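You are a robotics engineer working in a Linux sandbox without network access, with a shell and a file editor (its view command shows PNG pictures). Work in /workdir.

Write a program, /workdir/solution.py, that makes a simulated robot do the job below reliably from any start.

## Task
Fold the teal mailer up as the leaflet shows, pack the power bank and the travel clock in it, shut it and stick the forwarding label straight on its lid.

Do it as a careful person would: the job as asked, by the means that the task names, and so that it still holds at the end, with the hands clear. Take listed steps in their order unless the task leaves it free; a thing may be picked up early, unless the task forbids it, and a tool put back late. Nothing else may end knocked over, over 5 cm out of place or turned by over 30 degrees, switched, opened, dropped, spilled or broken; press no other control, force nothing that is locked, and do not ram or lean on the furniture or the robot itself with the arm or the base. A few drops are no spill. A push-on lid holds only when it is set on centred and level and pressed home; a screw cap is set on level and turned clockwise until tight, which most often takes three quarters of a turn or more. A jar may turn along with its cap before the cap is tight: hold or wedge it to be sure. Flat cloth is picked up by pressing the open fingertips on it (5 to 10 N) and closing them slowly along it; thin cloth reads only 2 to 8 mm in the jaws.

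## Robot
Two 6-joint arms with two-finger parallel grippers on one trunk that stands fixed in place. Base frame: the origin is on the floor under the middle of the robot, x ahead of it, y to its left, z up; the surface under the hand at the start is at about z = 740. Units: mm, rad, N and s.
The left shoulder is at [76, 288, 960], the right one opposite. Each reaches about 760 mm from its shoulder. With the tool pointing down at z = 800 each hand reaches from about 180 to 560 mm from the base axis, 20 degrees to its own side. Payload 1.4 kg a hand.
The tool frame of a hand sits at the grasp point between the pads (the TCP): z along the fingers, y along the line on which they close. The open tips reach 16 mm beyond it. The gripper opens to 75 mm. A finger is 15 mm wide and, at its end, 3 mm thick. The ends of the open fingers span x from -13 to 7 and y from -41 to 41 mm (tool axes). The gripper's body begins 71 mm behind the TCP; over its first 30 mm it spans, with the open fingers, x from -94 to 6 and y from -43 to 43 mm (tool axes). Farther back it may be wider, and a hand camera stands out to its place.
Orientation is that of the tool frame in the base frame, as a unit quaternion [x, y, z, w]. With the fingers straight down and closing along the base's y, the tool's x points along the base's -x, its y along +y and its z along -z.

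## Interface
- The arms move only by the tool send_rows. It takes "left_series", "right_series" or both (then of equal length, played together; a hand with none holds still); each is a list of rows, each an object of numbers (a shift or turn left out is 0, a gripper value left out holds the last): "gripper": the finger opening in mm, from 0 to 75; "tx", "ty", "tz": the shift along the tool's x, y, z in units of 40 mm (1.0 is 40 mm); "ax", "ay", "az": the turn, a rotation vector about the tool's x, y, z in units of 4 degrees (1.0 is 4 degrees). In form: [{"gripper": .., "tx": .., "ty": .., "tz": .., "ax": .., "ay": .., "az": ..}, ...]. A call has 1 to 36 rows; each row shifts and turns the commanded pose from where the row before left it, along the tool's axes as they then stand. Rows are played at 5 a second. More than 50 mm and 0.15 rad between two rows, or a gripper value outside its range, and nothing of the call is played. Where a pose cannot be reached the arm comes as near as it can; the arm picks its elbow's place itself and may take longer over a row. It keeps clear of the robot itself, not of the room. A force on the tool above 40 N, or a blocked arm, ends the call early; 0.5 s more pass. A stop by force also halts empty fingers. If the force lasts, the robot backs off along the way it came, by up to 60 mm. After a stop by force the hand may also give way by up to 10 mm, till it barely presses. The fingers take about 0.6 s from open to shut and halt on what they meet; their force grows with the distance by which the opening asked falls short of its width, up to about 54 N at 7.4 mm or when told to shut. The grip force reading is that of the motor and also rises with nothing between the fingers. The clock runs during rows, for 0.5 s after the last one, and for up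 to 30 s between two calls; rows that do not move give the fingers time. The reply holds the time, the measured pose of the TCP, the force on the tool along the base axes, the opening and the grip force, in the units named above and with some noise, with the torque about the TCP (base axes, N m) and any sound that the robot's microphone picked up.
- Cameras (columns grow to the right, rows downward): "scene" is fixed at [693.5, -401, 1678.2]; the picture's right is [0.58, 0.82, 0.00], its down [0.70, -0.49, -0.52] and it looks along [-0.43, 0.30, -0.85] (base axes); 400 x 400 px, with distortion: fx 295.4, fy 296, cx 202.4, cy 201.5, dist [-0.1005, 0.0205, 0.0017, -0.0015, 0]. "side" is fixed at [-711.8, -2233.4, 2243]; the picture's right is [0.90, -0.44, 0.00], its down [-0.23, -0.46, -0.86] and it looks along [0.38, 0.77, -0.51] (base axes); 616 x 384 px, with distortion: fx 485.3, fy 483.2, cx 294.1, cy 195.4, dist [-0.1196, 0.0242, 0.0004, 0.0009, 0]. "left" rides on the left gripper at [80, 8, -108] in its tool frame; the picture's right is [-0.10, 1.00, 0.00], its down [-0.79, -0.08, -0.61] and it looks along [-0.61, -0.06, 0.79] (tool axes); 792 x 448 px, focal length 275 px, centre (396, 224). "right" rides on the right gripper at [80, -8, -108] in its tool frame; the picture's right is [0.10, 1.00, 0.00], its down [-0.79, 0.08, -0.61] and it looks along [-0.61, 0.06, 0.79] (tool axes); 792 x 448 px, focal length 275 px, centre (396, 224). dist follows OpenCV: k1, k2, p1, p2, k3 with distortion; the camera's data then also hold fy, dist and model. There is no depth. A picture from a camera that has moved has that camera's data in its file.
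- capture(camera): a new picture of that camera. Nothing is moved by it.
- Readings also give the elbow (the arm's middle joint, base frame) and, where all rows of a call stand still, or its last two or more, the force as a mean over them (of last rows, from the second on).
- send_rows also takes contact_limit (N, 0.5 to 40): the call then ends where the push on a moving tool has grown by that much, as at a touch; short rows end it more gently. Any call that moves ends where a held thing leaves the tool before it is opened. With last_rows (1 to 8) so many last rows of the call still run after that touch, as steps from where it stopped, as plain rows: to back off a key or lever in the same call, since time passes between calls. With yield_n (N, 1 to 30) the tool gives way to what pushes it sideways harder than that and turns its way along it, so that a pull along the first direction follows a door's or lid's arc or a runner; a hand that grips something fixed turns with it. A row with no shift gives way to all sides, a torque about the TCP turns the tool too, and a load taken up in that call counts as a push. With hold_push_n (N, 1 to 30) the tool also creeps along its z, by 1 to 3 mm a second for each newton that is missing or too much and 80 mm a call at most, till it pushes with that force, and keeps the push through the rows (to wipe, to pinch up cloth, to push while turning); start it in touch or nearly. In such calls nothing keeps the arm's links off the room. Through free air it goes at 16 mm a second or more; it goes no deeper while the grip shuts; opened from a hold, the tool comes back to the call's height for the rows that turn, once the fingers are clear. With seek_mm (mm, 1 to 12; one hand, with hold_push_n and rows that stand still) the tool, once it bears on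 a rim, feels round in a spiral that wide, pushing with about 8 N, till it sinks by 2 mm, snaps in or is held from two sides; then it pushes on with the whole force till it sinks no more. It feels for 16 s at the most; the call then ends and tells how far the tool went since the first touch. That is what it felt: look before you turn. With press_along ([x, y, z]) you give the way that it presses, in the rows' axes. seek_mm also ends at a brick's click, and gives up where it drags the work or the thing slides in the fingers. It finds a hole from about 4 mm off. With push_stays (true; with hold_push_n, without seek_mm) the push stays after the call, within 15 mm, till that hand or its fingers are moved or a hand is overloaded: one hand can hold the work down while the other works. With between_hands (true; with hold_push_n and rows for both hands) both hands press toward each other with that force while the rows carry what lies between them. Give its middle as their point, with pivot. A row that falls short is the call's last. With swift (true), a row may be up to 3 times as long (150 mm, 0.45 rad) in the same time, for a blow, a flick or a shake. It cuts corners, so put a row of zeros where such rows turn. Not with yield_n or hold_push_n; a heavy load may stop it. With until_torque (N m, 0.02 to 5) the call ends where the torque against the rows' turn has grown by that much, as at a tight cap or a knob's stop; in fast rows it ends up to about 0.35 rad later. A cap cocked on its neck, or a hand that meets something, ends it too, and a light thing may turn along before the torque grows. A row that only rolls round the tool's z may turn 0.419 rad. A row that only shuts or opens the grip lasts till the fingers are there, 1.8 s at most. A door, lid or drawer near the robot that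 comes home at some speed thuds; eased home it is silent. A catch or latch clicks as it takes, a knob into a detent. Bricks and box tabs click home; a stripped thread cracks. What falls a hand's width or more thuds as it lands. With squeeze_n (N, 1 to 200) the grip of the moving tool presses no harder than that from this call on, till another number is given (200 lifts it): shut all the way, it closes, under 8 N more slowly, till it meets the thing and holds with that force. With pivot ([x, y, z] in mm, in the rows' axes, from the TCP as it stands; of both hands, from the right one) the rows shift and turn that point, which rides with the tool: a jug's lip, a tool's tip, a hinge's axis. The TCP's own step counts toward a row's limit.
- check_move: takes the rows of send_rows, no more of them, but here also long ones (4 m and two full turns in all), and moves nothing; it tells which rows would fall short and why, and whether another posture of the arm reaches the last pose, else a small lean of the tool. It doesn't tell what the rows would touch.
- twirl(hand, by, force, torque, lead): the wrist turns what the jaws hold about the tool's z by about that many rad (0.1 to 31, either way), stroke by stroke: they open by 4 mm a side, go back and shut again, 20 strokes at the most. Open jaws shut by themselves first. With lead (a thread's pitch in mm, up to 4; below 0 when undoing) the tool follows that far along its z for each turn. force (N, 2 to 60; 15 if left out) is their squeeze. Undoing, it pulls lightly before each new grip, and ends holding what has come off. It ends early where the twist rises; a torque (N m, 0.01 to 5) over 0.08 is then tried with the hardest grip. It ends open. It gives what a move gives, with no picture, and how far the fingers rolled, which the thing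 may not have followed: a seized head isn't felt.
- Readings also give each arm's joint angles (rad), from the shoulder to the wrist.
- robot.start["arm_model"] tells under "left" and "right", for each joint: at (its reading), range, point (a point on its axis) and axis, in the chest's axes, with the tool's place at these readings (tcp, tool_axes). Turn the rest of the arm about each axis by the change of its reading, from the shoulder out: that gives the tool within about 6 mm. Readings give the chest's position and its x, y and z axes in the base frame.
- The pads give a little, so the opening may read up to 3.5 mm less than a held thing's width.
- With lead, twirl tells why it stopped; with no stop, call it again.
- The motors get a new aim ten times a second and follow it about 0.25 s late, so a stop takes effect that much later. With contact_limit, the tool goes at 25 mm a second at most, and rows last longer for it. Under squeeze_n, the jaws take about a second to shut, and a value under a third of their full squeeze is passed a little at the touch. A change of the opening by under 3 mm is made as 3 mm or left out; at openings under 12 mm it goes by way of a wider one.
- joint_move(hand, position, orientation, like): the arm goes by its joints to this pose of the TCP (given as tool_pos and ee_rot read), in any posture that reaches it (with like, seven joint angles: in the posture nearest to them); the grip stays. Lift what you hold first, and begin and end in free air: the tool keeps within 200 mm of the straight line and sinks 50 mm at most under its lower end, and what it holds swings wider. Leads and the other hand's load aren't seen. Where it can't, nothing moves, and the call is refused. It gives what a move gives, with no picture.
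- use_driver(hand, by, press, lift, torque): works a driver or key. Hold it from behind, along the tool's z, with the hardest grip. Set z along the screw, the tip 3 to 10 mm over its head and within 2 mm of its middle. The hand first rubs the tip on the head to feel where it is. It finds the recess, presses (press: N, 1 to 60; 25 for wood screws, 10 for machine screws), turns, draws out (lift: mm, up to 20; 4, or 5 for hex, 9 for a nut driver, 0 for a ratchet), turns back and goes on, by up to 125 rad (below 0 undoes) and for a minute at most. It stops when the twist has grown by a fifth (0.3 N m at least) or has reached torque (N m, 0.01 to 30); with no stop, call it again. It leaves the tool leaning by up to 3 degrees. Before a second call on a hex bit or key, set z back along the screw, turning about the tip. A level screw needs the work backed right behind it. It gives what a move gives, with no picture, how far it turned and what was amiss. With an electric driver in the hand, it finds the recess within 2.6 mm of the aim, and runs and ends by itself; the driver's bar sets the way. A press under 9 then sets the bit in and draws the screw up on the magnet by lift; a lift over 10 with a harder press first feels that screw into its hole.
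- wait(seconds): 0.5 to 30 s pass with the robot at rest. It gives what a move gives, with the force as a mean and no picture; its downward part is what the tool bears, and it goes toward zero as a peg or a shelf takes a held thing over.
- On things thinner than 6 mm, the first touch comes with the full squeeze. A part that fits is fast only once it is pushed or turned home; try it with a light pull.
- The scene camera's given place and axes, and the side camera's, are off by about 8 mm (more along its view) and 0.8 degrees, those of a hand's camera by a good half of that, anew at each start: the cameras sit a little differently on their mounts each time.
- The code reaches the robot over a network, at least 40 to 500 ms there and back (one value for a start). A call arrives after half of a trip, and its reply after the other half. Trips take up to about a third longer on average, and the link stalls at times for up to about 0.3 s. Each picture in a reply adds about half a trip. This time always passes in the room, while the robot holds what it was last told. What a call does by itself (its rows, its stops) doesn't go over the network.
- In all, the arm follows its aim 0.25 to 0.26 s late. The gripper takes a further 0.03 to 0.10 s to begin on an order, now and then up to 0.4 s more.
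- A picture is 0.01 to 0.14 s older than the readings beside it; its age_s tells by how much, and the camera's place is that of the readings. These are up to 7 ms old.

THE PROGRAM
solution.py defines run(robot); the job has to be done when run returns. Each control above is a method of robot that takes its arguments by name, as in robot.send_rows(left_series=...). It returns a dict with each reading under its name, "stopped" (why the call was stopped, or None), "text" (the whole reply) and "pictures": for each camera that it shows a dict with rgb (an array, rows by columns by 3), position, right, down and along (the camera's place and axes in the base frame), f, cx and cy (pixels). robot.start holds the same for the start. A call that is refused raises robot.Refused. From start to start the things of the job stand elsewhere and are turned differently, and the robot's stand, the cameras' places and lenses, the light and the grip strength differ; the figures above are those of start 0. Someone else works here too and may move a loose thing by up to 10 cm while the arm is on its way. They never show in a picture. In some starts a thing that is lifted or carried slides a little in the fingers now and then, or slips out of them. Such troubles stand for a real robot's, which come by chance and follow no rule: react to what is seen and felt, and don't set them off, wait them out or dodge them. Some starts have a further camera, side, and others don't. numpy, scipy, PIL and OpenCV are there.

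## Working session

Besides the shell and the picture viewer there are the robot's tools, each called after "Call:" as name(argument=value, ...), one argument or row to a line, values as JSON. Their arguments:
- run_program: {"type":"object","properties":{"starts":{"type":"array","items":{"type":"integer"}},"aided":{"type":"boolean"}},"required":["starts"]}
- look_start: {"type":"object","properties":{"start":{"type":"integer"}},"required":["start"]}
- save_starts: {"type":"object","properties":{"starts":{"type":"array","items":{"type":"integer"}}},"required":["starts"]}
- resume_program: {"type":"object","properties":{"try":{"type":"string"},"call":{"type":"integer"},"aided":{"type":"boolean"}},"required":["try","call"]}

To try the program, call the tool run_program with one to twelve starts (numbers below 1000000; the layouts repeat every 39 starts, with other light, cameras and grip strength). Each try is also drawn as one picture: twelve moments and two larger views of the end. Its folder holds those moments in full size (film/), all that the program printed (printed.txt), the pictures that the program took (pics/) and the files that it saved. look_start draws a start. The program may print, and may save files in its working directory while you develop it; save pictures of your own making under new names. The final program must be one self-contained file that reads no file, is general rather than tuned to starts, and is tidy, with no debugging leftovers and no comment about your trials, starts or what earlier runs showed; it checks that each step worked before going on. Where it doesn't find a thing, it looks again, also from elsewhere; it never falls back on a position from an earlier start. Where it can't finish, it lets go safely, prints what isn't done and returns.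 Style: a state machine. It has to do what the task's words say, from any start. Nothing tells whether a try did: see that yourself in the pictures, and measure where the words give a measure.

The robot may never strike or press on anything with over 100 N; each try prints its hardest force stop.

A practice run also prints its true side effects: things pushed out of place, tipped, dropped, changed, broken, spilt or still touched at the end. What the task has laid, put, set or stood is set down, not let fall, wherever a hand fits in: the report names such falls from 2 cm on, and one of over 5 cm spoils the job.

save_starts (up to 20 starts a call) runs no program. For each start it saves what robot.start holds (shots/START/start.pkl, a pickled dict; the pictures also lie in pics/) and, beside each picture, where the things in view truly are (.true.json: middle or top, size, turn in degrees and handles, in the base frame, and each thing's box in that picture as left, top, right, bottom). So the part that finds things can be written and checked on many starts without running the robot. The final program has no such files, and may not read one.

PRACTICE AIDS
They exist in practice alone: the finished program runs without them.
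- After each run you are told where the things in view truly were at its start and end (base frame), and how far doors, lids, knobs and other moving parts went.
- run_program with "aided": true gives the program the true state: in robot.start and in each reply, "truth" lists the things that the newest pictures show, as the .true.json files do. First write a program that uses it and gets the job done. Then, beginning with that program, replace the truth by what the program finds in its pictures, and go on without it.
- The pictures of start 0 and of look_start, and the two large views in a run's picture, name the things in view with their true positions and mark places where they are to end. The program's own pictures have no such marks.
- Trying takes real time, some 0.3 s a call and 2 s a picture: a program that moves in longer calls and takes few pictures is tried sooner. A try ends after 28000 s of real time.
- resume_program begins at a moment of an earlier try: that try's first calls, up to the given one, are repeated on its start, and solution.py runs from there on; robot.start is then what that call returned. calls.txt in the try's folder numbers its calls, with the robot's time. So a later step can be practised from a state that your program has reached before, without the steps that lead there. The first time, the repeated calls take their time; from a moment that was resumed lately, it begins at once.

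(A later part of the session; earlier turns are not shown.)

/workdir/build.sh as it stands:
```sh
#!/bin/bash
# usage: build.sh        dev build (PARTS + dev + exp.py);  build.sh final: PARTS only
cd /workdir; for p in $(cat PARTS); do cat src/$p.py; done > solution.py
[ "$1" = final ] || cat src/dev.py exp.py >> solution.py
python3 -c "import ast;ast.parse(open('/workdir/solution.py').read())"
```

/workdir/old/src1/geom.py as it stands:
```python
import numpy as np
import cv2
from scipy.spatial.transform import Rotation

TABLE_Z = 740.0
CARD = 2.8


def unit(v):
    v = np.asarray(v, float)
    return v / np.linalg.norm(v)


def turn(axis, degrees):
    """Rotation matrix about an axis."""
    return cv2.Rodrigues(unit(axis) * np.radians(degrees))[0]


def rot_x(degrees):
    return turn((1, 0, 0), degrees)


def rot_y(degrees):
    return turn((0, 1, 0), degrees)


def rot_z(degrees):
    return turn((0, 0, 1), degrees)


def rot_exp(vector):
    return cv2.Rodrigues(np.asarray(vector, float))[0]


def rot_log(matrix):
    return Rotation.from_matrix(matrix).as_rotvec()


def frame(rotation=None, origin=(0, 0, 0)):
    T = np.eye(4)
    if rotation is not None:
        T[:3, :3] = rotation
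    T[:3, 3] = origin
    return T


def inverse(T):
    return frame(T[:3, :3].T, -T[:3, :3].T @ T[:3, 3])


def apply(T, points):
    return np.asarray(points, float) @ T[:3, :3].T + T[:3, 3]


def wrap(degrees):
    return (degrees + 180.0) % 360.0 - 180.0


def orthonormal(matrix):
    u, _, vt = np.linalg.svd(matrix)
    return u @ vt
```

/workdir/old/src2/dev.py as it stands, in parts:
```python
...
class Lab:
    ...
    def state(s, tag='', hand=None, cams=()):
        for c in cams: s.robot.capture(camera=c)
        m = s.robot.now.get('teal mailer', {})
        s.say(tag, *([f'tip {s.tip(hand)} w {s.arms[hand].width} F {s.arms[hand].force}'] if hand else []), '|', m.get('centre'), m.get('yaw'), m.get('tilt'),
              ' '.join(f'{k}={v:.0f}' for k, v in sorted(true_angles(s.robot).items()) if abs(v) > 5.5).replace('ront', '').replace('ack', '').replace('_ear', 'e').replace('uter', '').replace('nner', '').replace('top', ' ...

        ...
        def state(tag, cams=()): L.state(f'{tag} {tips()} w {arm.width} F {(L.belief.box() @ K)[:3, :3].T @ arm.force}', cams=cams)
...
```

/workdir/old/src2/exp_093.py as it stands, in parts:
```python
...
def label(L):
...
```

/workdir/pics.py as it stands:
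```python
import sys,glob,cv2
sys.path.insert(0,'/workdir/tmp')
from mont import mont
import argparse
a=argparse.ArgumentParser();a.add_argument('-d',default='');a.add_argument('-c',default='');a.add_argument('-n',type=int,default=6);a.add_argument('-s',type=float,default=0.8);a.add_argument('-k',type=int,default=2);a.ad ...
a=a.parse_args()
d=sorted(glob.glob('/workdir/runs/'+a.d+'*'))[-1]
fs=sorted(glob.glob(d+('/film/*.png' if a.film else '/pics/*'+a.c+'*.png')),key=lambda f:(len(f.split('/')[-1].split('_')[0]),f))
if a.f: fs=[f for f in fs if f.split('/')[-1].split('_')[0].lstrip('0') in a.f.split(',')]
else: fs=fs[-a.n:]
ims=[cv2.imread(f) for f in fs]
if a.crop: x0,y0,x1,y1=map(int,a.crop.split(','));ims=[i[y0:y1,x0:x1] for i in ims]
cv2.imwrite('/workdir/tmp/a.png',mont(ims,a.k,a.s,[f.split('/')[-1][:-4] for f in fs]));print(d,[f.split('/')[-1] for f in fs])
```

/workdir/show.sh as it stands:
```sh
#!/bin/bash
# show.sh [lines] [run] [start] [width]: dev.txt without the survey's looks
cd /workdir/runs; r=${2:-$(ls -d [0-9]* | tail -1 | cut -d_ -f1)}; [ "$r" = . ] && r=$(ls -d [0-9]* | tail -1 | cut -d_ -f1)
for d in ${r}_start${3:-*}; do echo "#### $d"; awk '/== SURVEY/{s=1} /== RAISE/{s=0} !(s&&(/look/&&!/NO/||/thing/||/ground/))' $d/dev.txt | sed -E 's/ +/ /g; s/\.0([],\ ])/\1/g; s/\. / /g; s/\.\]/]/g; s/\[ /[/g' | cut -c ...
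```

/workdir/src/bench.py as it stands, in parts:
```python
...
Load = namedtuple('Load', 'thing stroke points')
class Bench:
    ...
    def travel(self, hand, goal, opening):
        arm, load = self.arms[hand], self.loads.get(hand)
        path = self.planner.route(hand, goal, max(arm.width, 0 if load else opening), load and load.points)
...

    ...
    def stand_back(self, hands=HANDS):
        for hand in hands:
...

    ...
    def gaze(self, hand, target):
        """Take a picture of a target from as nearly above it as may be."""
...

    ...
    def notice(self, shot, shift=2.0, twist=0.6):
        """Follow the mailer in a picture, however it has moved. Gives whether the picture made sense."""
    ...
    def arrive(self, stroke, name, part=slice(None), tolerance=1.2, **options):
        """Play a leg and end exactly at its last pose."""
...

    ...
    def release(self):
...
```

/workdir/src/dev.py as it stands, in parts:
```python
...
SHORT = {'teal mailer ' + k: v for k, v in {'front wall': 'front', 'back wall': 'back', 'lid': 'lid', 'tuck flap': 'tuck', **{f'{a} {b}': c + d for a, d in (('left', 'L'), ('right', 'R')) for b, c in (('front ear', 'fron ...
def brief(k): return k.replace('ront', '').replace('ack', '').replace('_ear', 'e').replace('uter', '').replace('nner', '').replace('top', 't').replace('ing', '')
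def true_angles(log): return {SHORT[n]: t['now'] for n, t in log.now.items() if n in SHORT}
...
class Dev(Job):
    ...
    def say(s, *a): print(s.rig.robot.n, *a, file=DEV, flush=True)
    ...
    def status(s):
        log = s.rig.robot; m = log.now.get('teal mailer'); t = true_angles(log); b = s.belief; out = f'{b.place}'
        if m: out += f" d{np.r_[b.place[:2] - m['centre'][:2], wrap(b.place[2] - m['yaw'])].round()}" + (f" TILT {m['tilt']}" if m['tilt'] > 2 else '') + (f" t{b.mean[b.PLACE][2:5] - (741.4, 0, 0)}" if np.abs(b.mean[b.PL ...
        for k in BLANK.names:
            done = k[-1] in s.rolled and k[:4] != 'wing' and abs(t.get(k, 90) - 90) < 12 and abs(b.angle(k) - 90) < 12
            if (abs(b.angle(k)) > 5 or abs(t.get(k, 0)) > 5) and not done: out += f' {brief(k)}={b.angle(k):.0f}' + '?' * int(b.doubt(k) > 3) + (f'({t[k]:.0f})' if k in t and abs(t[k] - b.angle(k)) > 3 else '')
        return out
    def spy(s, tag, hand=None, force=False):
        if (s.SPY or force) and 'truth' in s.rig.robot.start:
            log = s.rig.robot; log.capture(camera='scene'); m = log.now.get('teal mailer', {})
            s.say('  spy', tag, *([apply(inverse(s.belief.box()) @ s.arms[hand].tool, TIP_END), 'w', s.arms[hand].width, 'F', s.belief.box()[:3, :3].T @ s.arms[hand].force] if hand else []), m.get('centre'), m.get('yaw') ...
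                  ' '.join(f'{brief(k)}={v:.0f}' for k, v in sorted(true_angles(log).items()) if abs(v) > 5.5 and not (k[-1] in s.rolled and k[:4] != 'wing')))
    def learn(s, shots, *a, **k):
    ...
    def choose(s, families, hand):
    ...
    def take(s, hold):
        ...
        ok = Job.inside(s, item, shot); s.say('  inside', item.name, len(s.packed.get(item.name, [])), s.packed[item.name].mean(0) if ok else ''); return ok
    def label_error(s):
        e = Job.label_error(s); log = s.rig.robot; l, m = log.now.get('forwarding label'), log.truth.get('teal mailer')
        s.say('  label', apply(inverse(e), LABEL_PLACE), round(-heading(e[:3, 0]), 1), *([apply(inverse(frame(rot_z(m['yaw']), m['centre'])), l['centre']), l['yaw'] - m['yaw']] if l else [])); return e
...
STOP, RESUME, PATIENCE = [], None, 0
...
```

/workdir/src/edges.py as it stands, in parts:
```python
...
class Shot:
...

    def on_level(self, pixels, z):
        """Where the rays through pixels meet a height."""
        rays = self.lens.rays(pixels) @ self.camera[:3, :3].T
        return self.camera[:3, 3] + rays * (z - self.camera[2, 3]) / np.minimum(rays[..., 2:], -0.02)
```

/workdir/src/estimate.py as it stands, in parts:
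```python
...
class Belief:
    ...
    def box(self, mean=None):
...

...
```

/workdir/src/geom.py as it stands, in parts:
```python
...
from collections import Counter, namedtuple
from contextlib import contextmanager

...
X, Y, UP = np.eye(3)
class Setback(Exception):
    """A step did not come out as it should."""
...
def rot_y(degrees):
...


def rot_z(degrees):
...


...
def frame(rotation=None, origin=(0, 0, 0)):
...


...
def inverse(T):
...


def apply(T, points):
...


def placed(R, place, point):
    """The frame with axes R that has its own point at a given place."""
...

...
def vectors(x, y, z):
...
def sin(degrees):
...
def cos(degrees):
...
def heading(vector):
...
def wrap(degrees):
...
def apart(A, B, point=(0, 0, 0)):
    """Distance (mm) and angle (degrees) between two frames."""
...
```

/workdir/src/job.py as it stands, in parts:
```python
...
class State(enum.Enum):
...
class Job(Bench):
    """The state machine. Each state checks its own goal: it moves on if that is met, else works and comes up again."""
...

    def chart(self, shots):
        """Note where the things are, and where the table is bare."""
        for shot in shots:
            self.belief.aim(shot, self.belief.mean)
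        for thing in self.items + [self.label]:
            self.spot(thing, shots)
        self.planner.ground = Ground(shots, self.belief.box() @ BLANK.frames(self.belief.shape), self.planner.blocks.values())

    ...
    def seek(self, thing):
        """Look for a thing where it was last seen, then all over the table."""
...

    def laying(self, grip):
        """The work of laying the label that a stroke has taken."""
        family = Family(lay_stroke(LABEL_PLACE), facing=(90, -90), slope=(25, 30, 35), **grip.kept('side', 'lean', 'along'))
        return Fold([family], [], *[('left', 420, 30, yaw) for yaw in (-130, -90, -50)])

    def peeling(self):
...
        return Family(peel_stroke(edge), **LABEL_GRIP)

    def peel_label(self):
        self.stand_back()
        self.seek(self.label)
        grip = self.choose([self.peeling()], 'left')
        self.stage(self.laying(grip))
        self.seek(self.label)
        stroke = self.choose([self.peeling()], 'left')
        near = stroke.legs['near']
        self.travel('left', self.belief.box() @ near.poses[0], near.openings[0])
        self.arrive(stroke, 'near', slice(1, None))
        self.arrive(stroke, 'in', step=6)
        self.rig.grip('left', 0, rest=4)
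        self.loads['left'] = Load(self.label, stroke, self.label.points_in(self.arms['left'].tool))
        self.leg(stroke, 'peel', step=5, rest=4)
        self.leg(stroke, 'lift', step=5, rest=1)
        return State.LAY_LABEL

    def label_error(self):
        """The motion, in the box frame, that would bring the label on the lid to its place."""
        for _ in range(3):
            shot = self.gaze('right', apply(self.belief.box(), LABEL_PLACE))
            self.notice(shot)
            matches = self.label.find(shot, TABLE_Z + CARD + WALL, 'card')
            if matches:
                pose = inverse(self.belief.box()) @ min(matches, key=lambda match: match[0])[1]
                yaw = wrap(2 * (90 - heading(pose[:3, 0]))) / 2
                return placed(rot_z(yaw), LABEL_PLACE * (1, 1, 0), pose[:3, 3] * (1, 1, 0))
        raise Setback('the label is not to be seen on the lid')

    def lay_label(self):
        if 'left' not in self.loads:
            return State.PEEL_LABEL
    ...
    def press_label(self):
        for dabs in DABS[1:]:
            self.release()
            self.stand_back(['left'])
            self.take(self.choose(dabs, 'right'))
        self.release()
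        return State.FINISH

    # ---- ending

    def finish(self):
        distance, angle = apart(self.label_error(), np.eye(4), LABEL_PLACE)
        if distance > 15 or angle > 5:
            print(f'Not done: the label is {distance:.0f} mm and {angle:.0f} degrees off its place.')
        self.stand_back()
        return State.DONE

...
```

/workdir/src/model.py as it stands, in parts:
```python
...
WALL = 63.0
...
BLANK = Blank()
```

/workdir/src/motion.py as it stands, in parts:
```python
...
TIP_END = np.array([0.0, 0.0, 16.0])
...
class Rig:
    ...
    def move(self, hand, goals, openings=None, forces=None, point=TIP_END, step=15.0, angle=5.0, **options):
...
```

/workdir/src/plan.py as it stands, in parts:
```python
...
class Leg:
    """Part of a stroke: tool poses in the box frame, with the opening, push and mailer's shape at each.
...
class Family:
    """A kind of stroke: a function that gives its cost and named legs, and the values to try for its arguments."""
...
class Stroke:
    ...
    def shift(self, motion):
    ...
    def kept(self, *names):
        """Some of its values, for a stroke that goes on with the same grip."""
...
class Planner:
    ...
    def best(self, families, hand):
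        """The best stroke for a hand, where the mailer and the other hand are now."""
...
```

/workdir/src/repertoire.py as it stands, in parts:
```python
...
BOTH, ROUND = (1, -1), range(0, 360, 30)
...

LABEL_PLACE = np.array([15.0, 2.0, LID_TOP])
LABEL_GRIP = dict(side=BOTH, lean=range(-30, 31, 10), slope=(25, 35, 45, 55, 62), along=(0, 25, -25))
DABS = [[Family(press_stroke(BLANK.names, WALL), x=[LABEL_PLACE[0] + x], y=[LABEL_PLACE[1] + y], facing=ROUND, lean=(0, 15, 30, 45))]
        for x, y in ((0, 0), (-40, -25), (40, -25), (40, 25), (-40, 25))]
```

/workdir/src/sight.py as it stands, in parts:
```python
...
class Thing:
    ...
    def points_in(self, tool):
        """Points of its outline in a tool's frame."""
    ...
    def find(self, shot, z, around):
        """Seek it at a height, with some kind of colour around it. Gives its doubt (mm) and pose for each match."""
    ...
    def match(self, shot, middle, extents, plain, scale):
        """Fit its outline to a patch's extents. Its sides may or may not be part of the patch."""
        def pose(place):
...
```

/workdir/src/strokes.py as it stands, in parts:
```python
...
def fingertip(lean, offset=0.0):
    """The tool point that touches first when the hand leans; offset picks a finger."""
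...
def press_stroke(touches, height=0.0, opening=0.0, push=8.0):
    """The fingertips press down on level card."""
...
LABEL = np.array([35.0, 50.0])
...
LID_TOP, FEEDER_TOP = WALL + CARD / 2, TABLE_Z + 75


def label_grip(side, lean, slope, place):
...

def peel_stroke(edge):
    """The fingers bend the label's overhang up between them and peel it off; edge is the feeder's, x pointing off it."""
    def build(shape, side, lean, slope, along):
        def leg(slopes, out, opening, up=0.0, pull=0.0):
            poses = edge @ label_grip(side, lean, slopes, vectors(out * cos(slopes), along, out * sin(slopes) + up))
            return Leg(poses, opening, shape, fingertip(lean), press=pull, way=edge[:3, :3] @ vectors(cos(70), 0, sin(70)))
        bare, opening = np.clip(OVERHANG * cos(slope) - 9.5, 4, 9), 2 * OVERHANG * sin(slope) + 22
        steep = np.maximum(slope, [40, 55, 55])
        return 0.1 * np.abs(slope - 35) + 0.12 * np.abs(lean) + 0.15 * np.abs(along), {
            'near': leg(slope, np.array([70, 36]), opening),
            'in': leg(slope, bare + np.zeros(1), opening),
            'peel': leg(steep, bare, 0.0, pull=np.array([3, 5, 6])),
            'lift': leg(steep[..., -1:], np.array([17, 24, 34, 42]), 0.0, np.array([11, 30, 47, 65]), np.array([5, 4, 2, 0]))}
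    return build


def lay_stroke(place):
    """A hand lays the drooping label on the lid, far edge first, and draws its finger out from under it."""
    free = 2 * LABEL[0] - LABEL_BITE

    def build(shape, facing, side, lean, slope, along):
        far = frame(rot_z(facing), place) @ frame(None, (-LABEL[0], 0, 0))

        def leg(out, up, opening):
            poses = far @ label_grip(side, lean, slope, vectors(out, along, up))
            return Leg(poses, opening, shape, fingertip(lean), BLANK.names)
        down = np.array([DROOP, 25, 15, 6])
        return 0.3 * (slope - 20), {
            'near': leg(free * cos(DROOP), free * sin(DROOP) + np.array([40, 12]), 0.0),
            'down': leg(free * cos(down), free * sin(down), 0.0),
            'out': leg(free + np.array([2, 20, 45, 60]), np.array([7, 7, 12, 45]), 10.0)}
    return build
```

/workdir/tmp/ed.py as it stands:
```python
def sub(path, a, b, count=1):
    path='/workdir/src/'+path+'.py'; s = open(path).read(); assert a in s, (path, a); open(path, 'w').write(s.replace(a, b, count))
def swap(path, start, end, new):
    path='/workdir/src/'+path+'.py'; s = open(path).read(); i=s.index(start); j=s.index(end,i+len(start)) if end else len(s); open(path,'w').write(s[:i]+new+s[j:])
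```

```bash
cd /workdir && python3 - <<'E'
import sys; sys.path.insert(0,'tmp')
from ed import *
swap('strokes','def peel_stroke',None,'''def peel_stroke(edge):
    """The fingers bend the label's overhang up between them and peel it off; edge is the feeder's, x pointing off it."""
    def build(shape, side, lean, slope, along):
        def leg(slopes, out, opening, up=0.0, pull=0.0):
            poses = edge @ label_grip(side, lean, slopes, vectors(out * cos(slopes), along, out * sin(slopes) + up))
            return Leg(poses, opening, shape, fingertip(lean), press=pull, way=edge[:3, :3] @ vectors(cos(70), 0, sin(70)))
        bends, steep = slope * np.array([1, 0.8, 0.55, 0]), np.maximum(slope, [40, 55, 55])
        depths, gaps = np.minimum(OVERHANG * cos(bends) - 11, OVERHANG - LABEL_BITE), 2 * OVERHANG * sin(bends)
        return 0.15 * np.abs(slope - 25) + 0.12 * np.abs(lean) + 0.15 * np.abs(along), {
            'near': leg(slope, np.array([70, 36]), gaps[..., :1] + 22),
            'in': leg(slope, depths[..., :1], gaps[..., :1] + 22),
            'shut': leg(slope, depths, gaps),
            'peel': leg(steep, OVERHANG - LABEL_BITE, 0.0, pull=np.array([3, 5, 6])),
            'lift': leg(steep[..., -1:], np.array([17, 24, 34, 42]), 0.0, np.array([11, 30, 47, 65]), np.array([5, 4, 2, 0]))}
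    return build


def hanging_label(facing, height):
    """The frame of the label, drooping from the fingers, with its far edge at some height over its place on the lid."""
    return frame(rot_z(facing), LABEL_PLACE + height * UP) @ placed(rot_y(-DROOP), -LABEL[0] * X, -LABEL[0] * X)


def lay_stroke(shape, facing, side, lean, slope, along):
    """A hand lays the label on the lid, far edge first, and draws its finger out from under it."""
    far, free = frame(rot_z(facing), LABEL_PLACE) @ frame(None, -LABEL[0] * X), 2 * LABEL[0] - LABEL_BITE

    def leg(out, up, opening):
        return Leg(far @ label_grip(side, lean, slope, vectors(out, along, up)), opening, shape, fingertip(lean), BLANK.names)
    down = np.array([DROOP, 25, 15, 6])
    return 0.3 * (slope - 20), {
        'near': leg(free * cos(DROOP), free * sin(DROOP) + np.array([40, HOVER]), 0.0),
        'down': leg(free * cos(down), free * sin(down), 0.0),
        'out': leg(free + np.array([2, 20, 45, 60]), np.array([7, 7, 12, 45]), 10.0)}
''')
sub('strokes',"LABEL_BITE, OVERHANG, DROOP = 17.0, 24.0, 35.0","LABEL_BITE, OVERHANG, DROOP, HOVER = 17.0, 24.0, 35.0, 12.0")
sub('strokes',"TABLE_Z + 75\n","TABLE_Z + 75\nLABEL_PLACE = np.array([17.0, 1.0, LID_TOP])\n")
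sub('repertoire',"LABEL_PLACE = np.array([15.0, 2.0, LID_TOP])\n","")
sub('repertoire',"slope=(25, 35, 45, 55, 62)","slope=(25, 35, 45, 55, 62, 70)")
swap('repertoire','DABS = ',None,'''PIN, *DABS = ([Family(press_stroke(BLANK.names, WALL), x=[LABEL_PLACE[0] + x], y=[LABEL_PLACE[1] + y], facing=ROUND, lean=(0, 15, 30, 45))]
              for x, y in ((0, 12), (0, -24), (-40, -24), (40, -24), (40, 24), (-40, 24)))
''')
sub('edges','''    def on_level(''','''    def within(self, pose):
        """The same shot with its camera given in another frame."""
        twin = copy(self)
        twin.camera = inverse(pose) @ self.camera
        return twin

    def on_level(''')
swap('job','    def laying(self, grip):','    # ---- ending','''    def laying(self, grip):
        """The strokes that can lay the label after another has taken it."""
        return [Family(lay_stroke, facing=[-90], slope=(25, 30, 35), **grip.kept('side', 'lean', 'along'))]

    def peeling(self):
        edge = inverse(self.belief.box()) @ self.label.pose @ frame(None, (LABEL[0] - OVERHANG) * X)
        return [Family(peel_stroke(edge), **LABEL_GRIP)]

    def peel_label(self):
        self.stand_back()
        self.seek(self.label)
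        strokes = self.planner.strokes(self.peeling(), self.belief.box(), self.belief.shape, ['left'], count=30, limit=300)
        stroke = next((stroke for stroke in strokes if self.planner.best(self.laying(stroke), 'left')), None)
        if stroke is None:
            raise Setback('the left hand has no room to take the label and lay it')
        near = stroke.legs['near']
        self.travel('left', self.belief.box() @ near.poses[0], near.openings[0])
        self.arrive(stroke, 'near', slice(1, None))
        self.arrive(stroke, 'in', step=6)
        for i in range(4):
            self.leg(stroke, 'shut', slice(i, i + 1), step=3, rest=1)
        self.rig.grip('left', 0)
        self.loads['left'] = Load(self.label, stroke, self.label.points_in(self.belief.box() @ stroke.legs['in'].poses[0]))
        self.leg(stroke, 'peel', step=5, rest=4)
        self.leg(stroke, 'lift', step=5, rest=1)
        return State.LAY_LABEL

    def see_label(self, pose):
        """The pose of the label, which should lie in the plane of a given one, over the lid."""
        for _ in range(3):
            shot = self.gaze('right', pose[:3, 3])
            self.notice(shot)
            matches = self.label.find(shot.within(pose), 0, 'card')
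            if matches:
                return pose @ min(matches, key=lambda match: match[0])[1]
        raise Setback('the label is not to be seen over the lid')

    @staticmethod
    def label_error(pose, goal):
        """The level motion that would bring the label from one pose to another."""
        yaw = wrap(2 * (heading(goal[:3, 1]) - heading(pose[:3, 1]))) / 2
        return placed(rot_z(yaw), goal[:3, 3] * (1, 1, 0), pose[:3, 3] * (1, 1, 0))

    def lay_label(self):
        if 'left' not in self.loads:
            return State.PEEL_LABEL
        stroke, arm = self.choose(self.laying(self.loads['left'].stroke), 'left'), self.arms['left']
        near, goal = stroke.legs['near'], hanging_label(-90, HOVER)
        grip = inverse(near.poses[-1]) @ goal
        self.travel('left', self.belief.box() @ near.poses[0], 0)
        for _ in range(3):
            self.arrive(stroke, 'near', slice(1, None), step=6)
            seen = self.see_label(arm.tool @ grip)
            error = self.label_error(near.poses[-1] @ inverse(arm.tool) @ seen, goal)
            stroke.shift(error)
            if (np.array(apart(error, np.eye(4), LABEL_PLACE)) < (5, 1.5)).all():
                break
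        self.arrive(stroke, 'down', slice(0, 1), step=4)
        self.leg(stroke, 'down', slice(1, None), step=4, rest=1)
        self.take(self.choose(PIN, 'right'))
        self.rig.grip('left', 10)
        del self.loads['left']
        self.leg(stroke, 'out', step=4, rest=1)
        return State.PRESS_LABEL

    def press_label(self):
        for dabs in DABS:
            self.release()
            self.stand_back(['left'])
            self.take(self.choose(dabs, 'right'))
        self.release()
        return State.FINISH

''')
sub('job','''        distance, angle = apart(self.label_error(), np.eye(4), LABEL_PLACE)
''','''        goal = frame(rot_z(90), LABEL_PLACE)
        seen = self.see_label(self.belief.box() @ goal)
        distance, angle = apart(self.label_error(inverse(self.belief.box()) @ seen, goal), np.eye(4), LABEL_PLACE)
''')
swap('dev','    def label_error(s):','    def chart(','''    def see_label(s, pose):
        p = Job.see_label(s, pose); e = inverse(s.belief.box()) @ p
        s.say('  label', e[:3, 3], round(wrap(2 * heading(e[:3, 1])) / 2, 1), 'true', s.true_label()); return p
    def true_label(s):
        log = s.rig.robot; l, m = log.now.get('forwarding label'), mailer(log.now)
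        return f"{apply(inverse(frame(rot_z(m['yaw']), m['centre'])), l['centre'])} {wrap(2 * (l['yaw'] - m['yaw'])) / 2}" if l and m else ''
''')
sub('dev','def brief(k)','''def mailer(now):
    m, t = now.get('teal mailer'), now.get('teal mailer inside top')
    return m or (t and dict(t, tilt=t.get('tilt', 0), centre=[round(v) for v in t['centre'] - rot_z(t['yaw']) @ (0, 4, 2)])) or {}
def brief(k)''')
sub('dev',"m = log.now.get('teal mailer'); t = true","m = mailer(log.now); t = true")
sub('dev',"m = log.now.get('teal mailer', {})","m = mailer(log.now)")
sub('dev',"and k[:4] != 'wing')))","and k[:4] != 'wing')), s.true_label() if 'LABEL' in s.state.name else '')")
E
grep -n "import" src/geom.py; sed -i 's/^from contextlib import contextmanager/from contextlib import contextmanager\nfrom copy import copy/' src/geom.py
cat > exp.py <<'E'
STOP=[]; Dev.SPY=True; PATIENCE=0
RESUME='/workdir/runs/108_start6/ck_705.pkl'
LABEL_GRIP['slope']=[70]
E
./build.sh
```

```text
1:import enum
2:import itertools
3:import re
4:from collections import Counter, namedtuple
5:from contextlib import contextmanager
7:import cv2
8:import numpy as np
9:from scipy import ndimage
10:from scipy.optimize import least_squares, minimize
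11:from scipy.sparse import csgraph, csr_matrix
12:from scipy.spatial.transform import Rotation
13:from scipy.stats import siegelslopes
```

Call:
resume_program(
  try="108_start6",
  call=705,
  aided=true,
)

```text
start 6: the program ran to its end; ended at 1332 s after 39 calls; force stops 0; side effects: none; picture: runs/111_start6/film.png
truly, at the start (base frame, mm): teal mailer middle [368.0, -40.0, 741.0], turned -69.0 degrees; power bank middle [574.0, -422.0, 748.0], turned 136.0 degrees; teal mailer inside top [372.0, -38.0, 743.0], turned -69.0 degrees; travel clock middle [410.0, -395.0, 749.0], turned -167.0 degrees; forwarding label middle [415.0, 307.0, 815.0], turned -52.0 degrees; teal mailer left front ear middle [248.0, 31.0, 741.0], turned to -0.0 degrees (shut 90.0, open 0.0); teal mailer left outer wall middle [325.0, 72.0, 741.0], turned to -0.0 degrees (shut 90.0, open 0.0); teal mailer left wall top middle [312.0, 105.0, 741.0], turned to -0.0 degrees (shut 90.0, open 0.0); teal mailer left inner wall middle [300.0, 137.0, 741.0], turned to 0.0 degrees (shut 90.0, open 0.0); teal mailer front wall middle [287.0, -71.0, 741.0], turned to 0.0 degrees (shut 90.0, open 0.0); teal mailer left back ear middle [409.0, 94.0, 741.0], turned to 0.0 degrees (shut 90.0, open 0.0); teal mailer back wall middle [451.0, -8.0, 741.0], turned to -0.0 degrees (shut 90.0, open 0.0); teal mailer left lid wing middle [495.0, 117.0, 741.0], turned to 0.0 degrees (shut 90.0, open 0.0); teal mailer right front ear middle [328.0, -174.0, 741.0], turned to -0.0 degrees (shut 90.0, open 0.0); teal mailer right outer wall middle [412.0, -151.0, 741.0], turned to -0.0 degrees (shut 90.0, open 0.0); teal mailer lid middle [531.0, 24.0, 741.0], turned to 0.0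 degrees (shut 90.0, open 0.0)
truly, at the end (base frame, mm): forwarding label middle [399.0, 300.0, 815.0], turned -55.0 degrees; teal mailer lid middle [441.0, 3.0, 802.0], turned to 91.3 degrees (shut 90.0, open 0.0); teal mailer front wall middle [397.0, 39.0, 773.0], turned to 89.3 degrees (shut 90.0, open 0.0); teal mailer right wall top middle [387.0, -62.0, 805.0], turned to 81.9 degrees (shut 90.0, open 0.0); teal mailer right lid wing middle [393.0, -57.0, 779.0], turned to 90.5 degrees (shut 90.0, open 0.0); teal mailer left wall top middle [495.0, 69.0, 805.0], turned to 87.1 degrees (shut 90.0, open 0.0); teal mailer right inner wall middle [389.0, -60.0, 774.0], turned to 97.4 degrees (shut 90.0, open 0.0); teal mailer back wall middle [484.0, -32.0, 773.0], turned to 91.1 degrees (shut 90.0, open 0.0); teal mailer left lid wing middle [489.0, 61.0, 779.0], turned to 94.3 degrees (shut 90.0, open 0.0); teal mailer right outer wall middle [385.0, -65.0, 773.0], turned to 89.6 degrees (shut 90.0, open 0.0); teal mailer left inner wall middle [492.0, 66.0, 774.0], turned to 92.3 degrees (shut 90.0, open 0.0); teal mailer left outer wall middle [497.0, 72.0, 773.0], turned to 89.6 degrees (shut 90.0, open 0.0); label feeder middle [438.0, 328.0, 777.0], turned -55.0 degrees; leaflet middle [843.0, 71.0, 873.0], turned -75.0 degrees
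truly, parts that move: teal mailer left front ear turns from 90 (shut) to 0 (open) degrees: -0 at the start, -0 to -0 on the way, -0 at the end; teal mailer left outer wall turns from 90 (shut) to 0 (open) degrees: -0 at the start, -0 to 89.6 on the way, 89.6 at the end; teal mailer left wall top turns from 90 (shut) to 0 (open) degrees: -0 at the start, -0 to 87.1 on the way, 87.1 at the end; teal mailer left inner wall turns from 90 (shut) to 0 (open) degrees: 0 at the start, 0 to 92.3 on the way, 92.3 at the end; teal mailer front wall turns from 90 (shut) to 0 (open) degrees: 0 at the start, 0 to 89.3 on the way, 89.3 at the end; teal mailer left back ear turns from 90 (shut) to 0 (open) degrees: 0 at the start, 0 to 0 on the way, 0 at the end; teal mailer back wall turns from 90 (shut) to 0 (open) degrees: -0 at the start, -0 to 91.1 on the way, 91.1 at the end; teal mailer left lid wing turns from 90 (shut) to 0 (open) degrees: 0 at the start, 0 to 94.3 on the way, 94.3 at the end
```

```bash
cd /workdir && ./show.sh 80 . '*' 170 | sed -E 's/b=9[01] f=(89|90) //; s/wL=9.\?? wR=9.//; s/tuck=.*wL=9.\?//' 
```

```text
#### 111_start6
705 == PEEL_LABEL cpu 1 clock 1270
708 spot forwarding label [405.3 304.3] -143 [415, 307, 815] -52.0
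715 spy in [-196.7 -214.7 69 ] w 67 F [0.7 0.2 1.9] None None None lid=91 tuck=88 wR=90 
720 spy shut [-197.6 -214.4 70.4] w 45 F [-0.3 -0.5 -1.9] None None None lid=91 tuck=88 wR=90 
722 spy shut [-195.7 -215.4 73 ] w 40 F [-1.4 0.8 -2.7] None None None lid=91 tuck=88 wR=90 
724 spy shut [-193.5 -215.7 76.7] w 30 F [-0.4 1.7 -3.5] None None None lid=91 tuck=88 wR=90 
726 spy shut [-193.4 -214.5 80.8] w 0.3 F [0.2 0.3 0 ] None None None lid=91 tuck=88 wR=90 
729 spy peel [-193 -214 80.6] w 0.3 F [0.5 2.1 0.7] None None None lid=91 tuck=88 wR=90 
 !! 730 stopped in row 18 (left hand): the held thing left the tool; the commanded pose is now the measured one
732 spy lift [-184.5 -221.1 176.6] w 0 F [-1.1 -0.3 -2.6] None None None lid=91 tuck=88 wR=90 
732 == LAY_LABEL cpu 2 clock 1311
732 stroke l facing=-90 slope=30 side=-1 lean=0 along=0 m=17
739 look r 193 0.93 [431.3 6 -130.3] f=90 b=89 lid=86(91) 
741 look r 213 0.95 [430.5 6 -130 ] f=90 b=89 lid=84(91) 
743 look r 170 0.89 [429.8 5.1 -129.8] f=90 b=89 lid=83(91) 
743 XX the label is not to be seen over the lid lay_label:2721 see_label:2910 see_label:2704
744 spy at trouble None None None lid=91  
744 == RECOVER cpu 3 clock 1332
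744 end cpu 3 clock 1332
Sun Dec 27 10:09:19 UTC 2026
```

```bash
cd /workdir && cat > exp.py <<'E'
STOP=[]; Dev.SPY=False; PATIENCE=0
RESUME='/workdir/runs/108_start6/ck_705.pkl'
def attempt(s, slope, along, angle=70):
    s.seek(s.label); LABEL_GRIP.update(slope=[slope], along=[along], side=[-1], lean=[0]); arm = s.arms['left']
    stroke = s.choose(s.peeling(), 'left'); near = stroke.legs['near']
    E = s.label.pose @ frame(None, 11 * X)
    def see(tag, pic=True):
        if pic: s.rig.shot('left')
        T = s.rig.robot.now; s.say(tag, apply(inverse(E) @ arm.tool, TIP_END), arm.width, E[:3, :3].T @ arm.force, *[(T[k]['centre'], T[k]['yaw']) for k in ('forwarding label', 'label feeder') if k in T])
    s.travel('left', s.belief.box() @ near.poses[0], near.openings[0])
    s.arrive(stroke, 'near', slice(1, None)); s.arrive(stroke, 'in', step=6); see('in')
    for i in range(4):
        s.leg(stroke, 'shut', slice(i, i + 1), step=3, rest=1); see('shut', i > 1)
    s.loads['left'] = Load(s.label, stroke, s.label.points_in(s.arms['left'].tool))
    s.leg(stroke, 'peel', step=5, rest=4); see('peel')
    T0 = s.belief.box() @ stroke.legs['peel'].poses[-1]; way = E[:3, :3] @ vectors(cos(angle), 0, sin(angle))
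    for k in range(1, 9):
        s.rig.move('left', frame(None, 8 * k * way) @ T0, None, 6 * way, step=4, rest=2); see('lift', k % 2 == 0)
def trial(s):
    s.stand_back(); attempt(s, 70, 0, 95)
E
./build.sh
```

```text
(no output)
```

Call:
resume_program(
  try="108_start6",
  call=705,
  aided=true,
)

```text
start 6: the program ran to its end; ended at 1319 s after 34 calls; force stops 0; side effects: none; picture: runs/112_start6/film.png
truly, at the start (base frame, mm): teal mailer middle [368.0, -40.0, 741.0], turned -69.0 degrees; power bank middle [574.0, -422.0, 748.0], turned 136.0 degrees; teal mailer inside top [372.0, -38.0, 743.0], turned -69.0 degrees; travel clock middle [410.0, -395.0, 749.0], turned -167.0 degrees; forwarding label middle [415.0, 307.0, 815.0], turned -52.0 degrees; teal mailer left front ear middle [248.0, 31.0, 741.0], turned to -0.0 degrees (shut 90.0, open 0.0); teal mailer left outer wall middle [325.0, 72.0, 741.0], turned to -0.0 degrees (shut 90.0, open 0.0); teal mailer left wall top middle [312.0, 105.0, 741.0], turned to -0.0 degrees (shut 90.0, open 0.0); teal mailer left inner wall middle [300.0, 137.0, 741.0], turned to 0.0 degrees (shut 90.0, open 0.0); teal mailer front wall middle [287.0, -71.0, 741.0], turned to 0.0 degrees (shut 90.0, open 0.0); teal mailer left back ear middle [409.0, 94.0, 741.0], turned to 0.0 degrees (shut 90.0, open 0.0); teal mailer back wall middle [451.0, -8.0, 741.0], turned to -0.0 degrees (shut 90.0, open 0.0); teal mailer left lid wing middle [495.0, 117.0, 741.0], turned to 0.0 degrees (shut 90.0, open 0.0); teal mailer right front ear middle [328.0, -174.0, 741.0], turned to -0.0 degrees (shut 90.0, open 0.0); teal mailer right outer wall middle [412.0, -151.0, 741.0], turned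 to -0.0 degrees (shut 90.0, open 0.0); teal mailer lid middle [531.0, 24.0, 741.0], turned to 0.0 degrees (shut 90.0, open 0.0)
truly, at the end (base frame, mm): forwarding label middle [415.0, 305.0, 815.0], turned -52.0 degrees; label feeder middle [453.0, 335.0, 777.0], turned -52.0 degrees; teal mailer left wall top middle [495.0, 69.0, 805.0], turned to 87.1 degrees (shut 90.0, open 0.0); teal mailer left outer wall middle [497.0, 72.0, 773.0], turned to 89.6 degrees (shut 90.0, open 0.0); teal mailer left inner wall middle [492.0, 66.0, 774.0], turned to 92.3 degrees (shut 90.0, open 0.0); teal mailer front wall middle [397.0, 39.0, 773.0], turned to 89.3 degrees (shut 90.0, open 0.0); teal mailer tuck flap middle [399.0, 38.0, 772.0], turned to 88.2 degrees (shut 90.0, open 0.0); teal mailer lid middle [441.0, 3.0, 802.0], turned to 91.3 degrees (shut 90.0, open 0.0); teal mailer right wall top middle [387.0, -62.0, 805.0], turned to 81.9 degrees (shut 90.0, open 0.0); teal mailer right outer wall middle [385.0, -65.0, 773.0], turned to 89.6 degrees (shut 90.0, open 0.0); teal mailer right inner wall middle [389.0, -60.0, 774.0], turned to 97.4 degrees (shut 90.0, open 0.0); teal mailer back wall middle [484.0, -32.0, 773.0], turned to 91.1 degrees (shut 90.0, open 0.0)
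truly, parts that move: teal mailer left front ear turns from 90 (shut) to 0 (open) degrees: -0 at the start, -0 to -0 on the way, -0 at the end; teal mailer left outer wall turns from 90 (shut) to 0 (open) degrees: -0 at the start, -0 to 89.6 on the way, 89.6 at the end; teal mailer left wall top turns from 90 (shut) to 0 (open) degrees: -0 at the start, -0 to 87.1 on the way, 87.1 at the end; teal mailer left inner wall turns from 90 (shut) to 0 (open) degrees: 0 at the start, 0 to 92.3 on the way, 92.3 at the end; teal mailer front wall turns from 90 (shut) to 0 (open) degrees: 0 at the start, 0 to 89.3 on the way, 89.3 at the end; teal mailer left back ear turns from 90 (shut) to 0 (open) degrees: 0 at the start, 0 to 0 on the way, 0 at the end; teal mailer back wall turns from 90 (shut) to 0 (open) degrees: -0 at the start, -0 to 91.1 on the way, 91.1 at the end; teal mailer left lid wing turns from 90 (shut) to 0 (open) degrees: 0 at the start, 0 to 0 on the way, 0 at the end
```

```bash
cd /workdir && ./show.sh 40 . '*' 170 | tail -22; python3 pics.py -c left -n 8 -s .6 -k 2
```

```text
#### 112_start6
708 spot forwarding label [405.3 304.3] -143 [415, 307, 815] -52.0
708 stroke l side=-1 lean=0 slope=70 along=0 m=19
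718 in [0.1 -0.2 -3.7] 67 [0.3 0.7 -3.6] ([415, 307, 815], -52.0) ([453, 336, 777], -52.0)
719 shut [-0.5 1.2 -3.3] 45 [-0.9 0.2 -1.5] ([415, 307, 815], -52.0) ([453, 336, 777], -52.0)
720 shut [1.5 0.4 -1 ] 40 [0.9 0.6 -3.1] ([415, 307, 816], -52.0) ([453, 336, 777], -52.0)
722 shut [4.2 0.5 3 ] 30 [-2.1 2.6 -2.8] ([415, 307, 820], -52.0) ([453, 336, 777], -52.0)
724 shut [5.1 1 9.6] 0.1 [2 -0 -1.4] ([415, 306, 826], -52.0) ([453, 335, 777], -52.0)
726 peel [4.7 0.8 9.4] 0.1 [-0 0.8 1.8] ([415, 306, 826], -52.0) ([453, 335, 777], -52.0)
727 lift [4.8 0.6 12.2] 0.1 [2 1 -7.7] ([415, 306, 826], -52.0) ([453, 335, 777], -52.0)
729 lift [5.7 0.3 15.8] 0.1 [0.5 0.7 -10.6] ([415, 306, 826], -52.0) ([453, 335, 777], -52.0)
730 lift [6.3 0.2 19.8] 0 [0.7 0.2 -13.3] ([415, 306, 827], -52.0) ([453, 335, 778], -52.0)
732 lift [2.5 -0.2 25.6] 0 [-1.3 1.1 -13.9] ([418, 308, 831], -52.0) ([455, 337, 780], -52.0)
733 lift [-0.6 -0.7 30.7] 0 [-3.8 1.1 -16.4] ([421, 310, 835], -52.0) ([456, 338, 783], -52.0)
 !! 734 stopped in row 8 (left hand): the held thing left the tool; the commanded pose is now the measured one
736 lift [-16.1 4.9 75.2] 0 [0.8 -1.5 -1.9] ([415, 305, 815], -52.0) ([453, 335, 777], -52.0)
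737 lift [-12.2 0.7 75.6] 0 [0.8 -1.9 0.6] ([415, 305, 815], -52.0) ([453, 335, 777], -52.0)
739 lift [-15.6 4.6 84.1] 0 [1.8 -1.8 -1.4] ([415, 305, 815], -52.0) ([453, 335, 777], -52.0)
739 end cpu 2 clock 1318
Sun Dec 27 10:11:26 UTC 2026
/workdir/runs/112_start6 ['783_left.png', '787_left.png', '789_left.png', '791_left.png', '794_left.png', '797_left.png', '801_left.png', '804_left.png']
```

View /workdir/tmp/a.png

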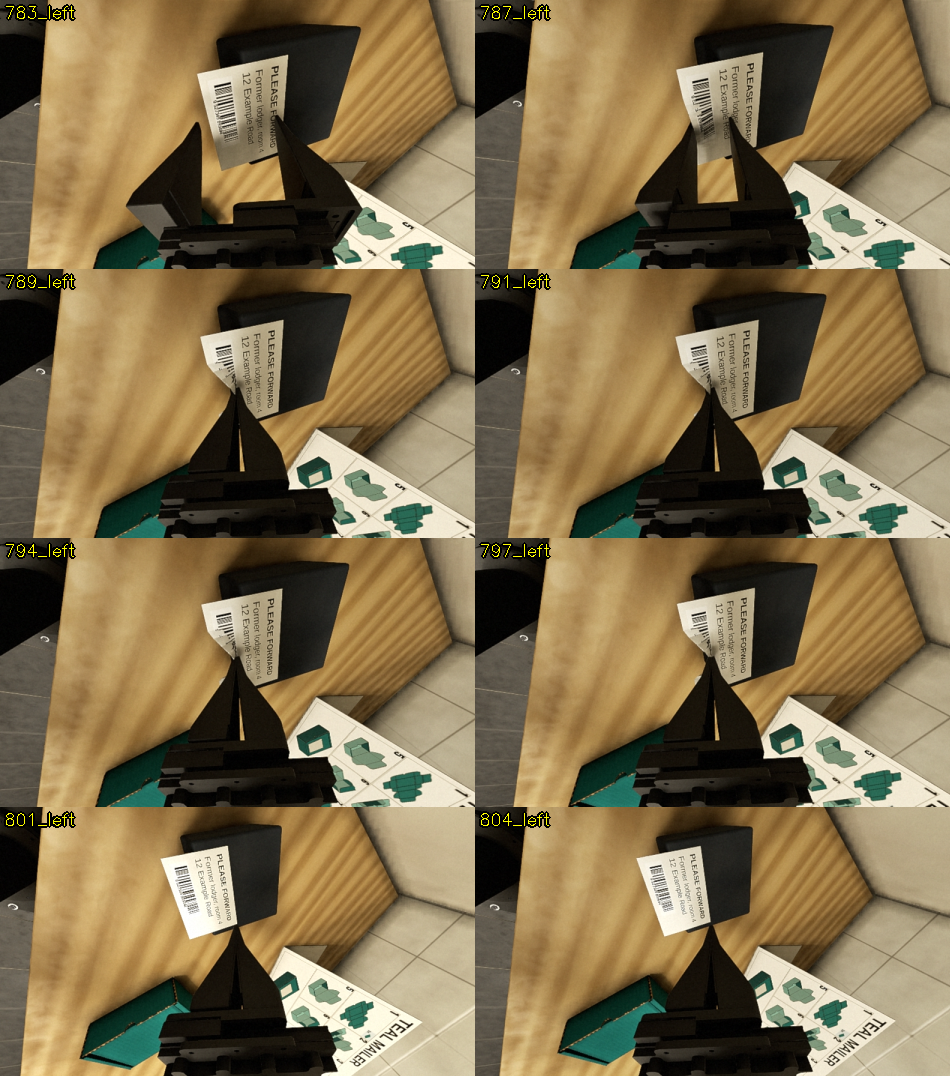

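```bash
cd /workdir; ls; wc -l src/*.py; cat build.sh; cat exp.py
```

```text
PARTS
brief.sh
build.sh
dry.py
exp.py
last.sh
old
pics
pics.py
runs
shots
show.sh
solution.py
src
start0
tmp
   281 src/bench.py
    55 src/body.py
   138 src/dev.py
   103 src/edges.py
   240 src/estimate.py
   155 src/geom.py
   594 src/job.py
   141 src/kin.py
   150 src/model.py
   165 src/motion.py
   340 src/plan.py
    62 src/repertoire.py
   138 src/sight.py
   366 src/strokes.py
  2928 total
#!/bin/bash
# usage: build.sh        dev build (PARTS + dev + exp.py);  build.sh final: PARTS only
cd /workdir; for p in $(cat PARTS); do cat src/$p.py; done > solution.py
[ "$1" = final ] || cat src/dev.py exp.py >> solution.py
python3 -c "import ast;ast.parse(open('/workdir/solution.py').read())"
STOP=[]; Dev.SPY=False; PATIENCE=0
RESUME='/workdir/runs/108_start6/ck_705.pkl'
def attempt(s, slope, along, angle=70):
    s.seek(s.label); LABEL_GRIP.update(slope=[slope], along=[along], side=[-1], lean=[0]); arm = s.arms['left']
    stroke = s.choose(s.peeling(), 'left'); near = stroke.legs['near']
    E = s.label.pose @ frame(None, 11 * X)
    def see(tag, pic=True):
        if pic: s.rig.shot('left')
        T = s.rig.robot.now; s.say(tag, apply(inverse(E) @ arm.tool, TIP_END), arm.width, E[:3, :3].T @ arm.force, *[(T[k]['centre'], T[k]['yaw']) for k in ('forwarding label', 'label feeder') if k in T])
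    s.travel('left', s.belief.box() @ near.poses[0], near.openings[0])
    s.arrive(stroke, 'near', slice(1, None)); s.arrive(stroke, 'in', step=6); see('in')
    for i in range(4):
        s.leg(stroke, 'shut', slice(i, i + 1), step=3, rest=1); see('shut', i > 1)
    s.loads['left'] = Load(s.label, stroke, s.label.points_in(s.arms['left'].tool))
    s.leg(stroke, 'peel', step=5, rest=4); see('peel')
    T0 = s.belief.box() @ stroke.legs['peel'].poses[-1]; way = E[:3, :3] @ vectors(cos(angle), 0, sin(angle))
    for k in range(1, 9):
        s.rig.move('left', frame(None, 8 * k * way) @ T0, None, 6 * way, step=4, rest=2); see('lift', k % 2 == 0)
def trial(s):
    s.stand_back(); attempt(s, 70, 0, 95)
```

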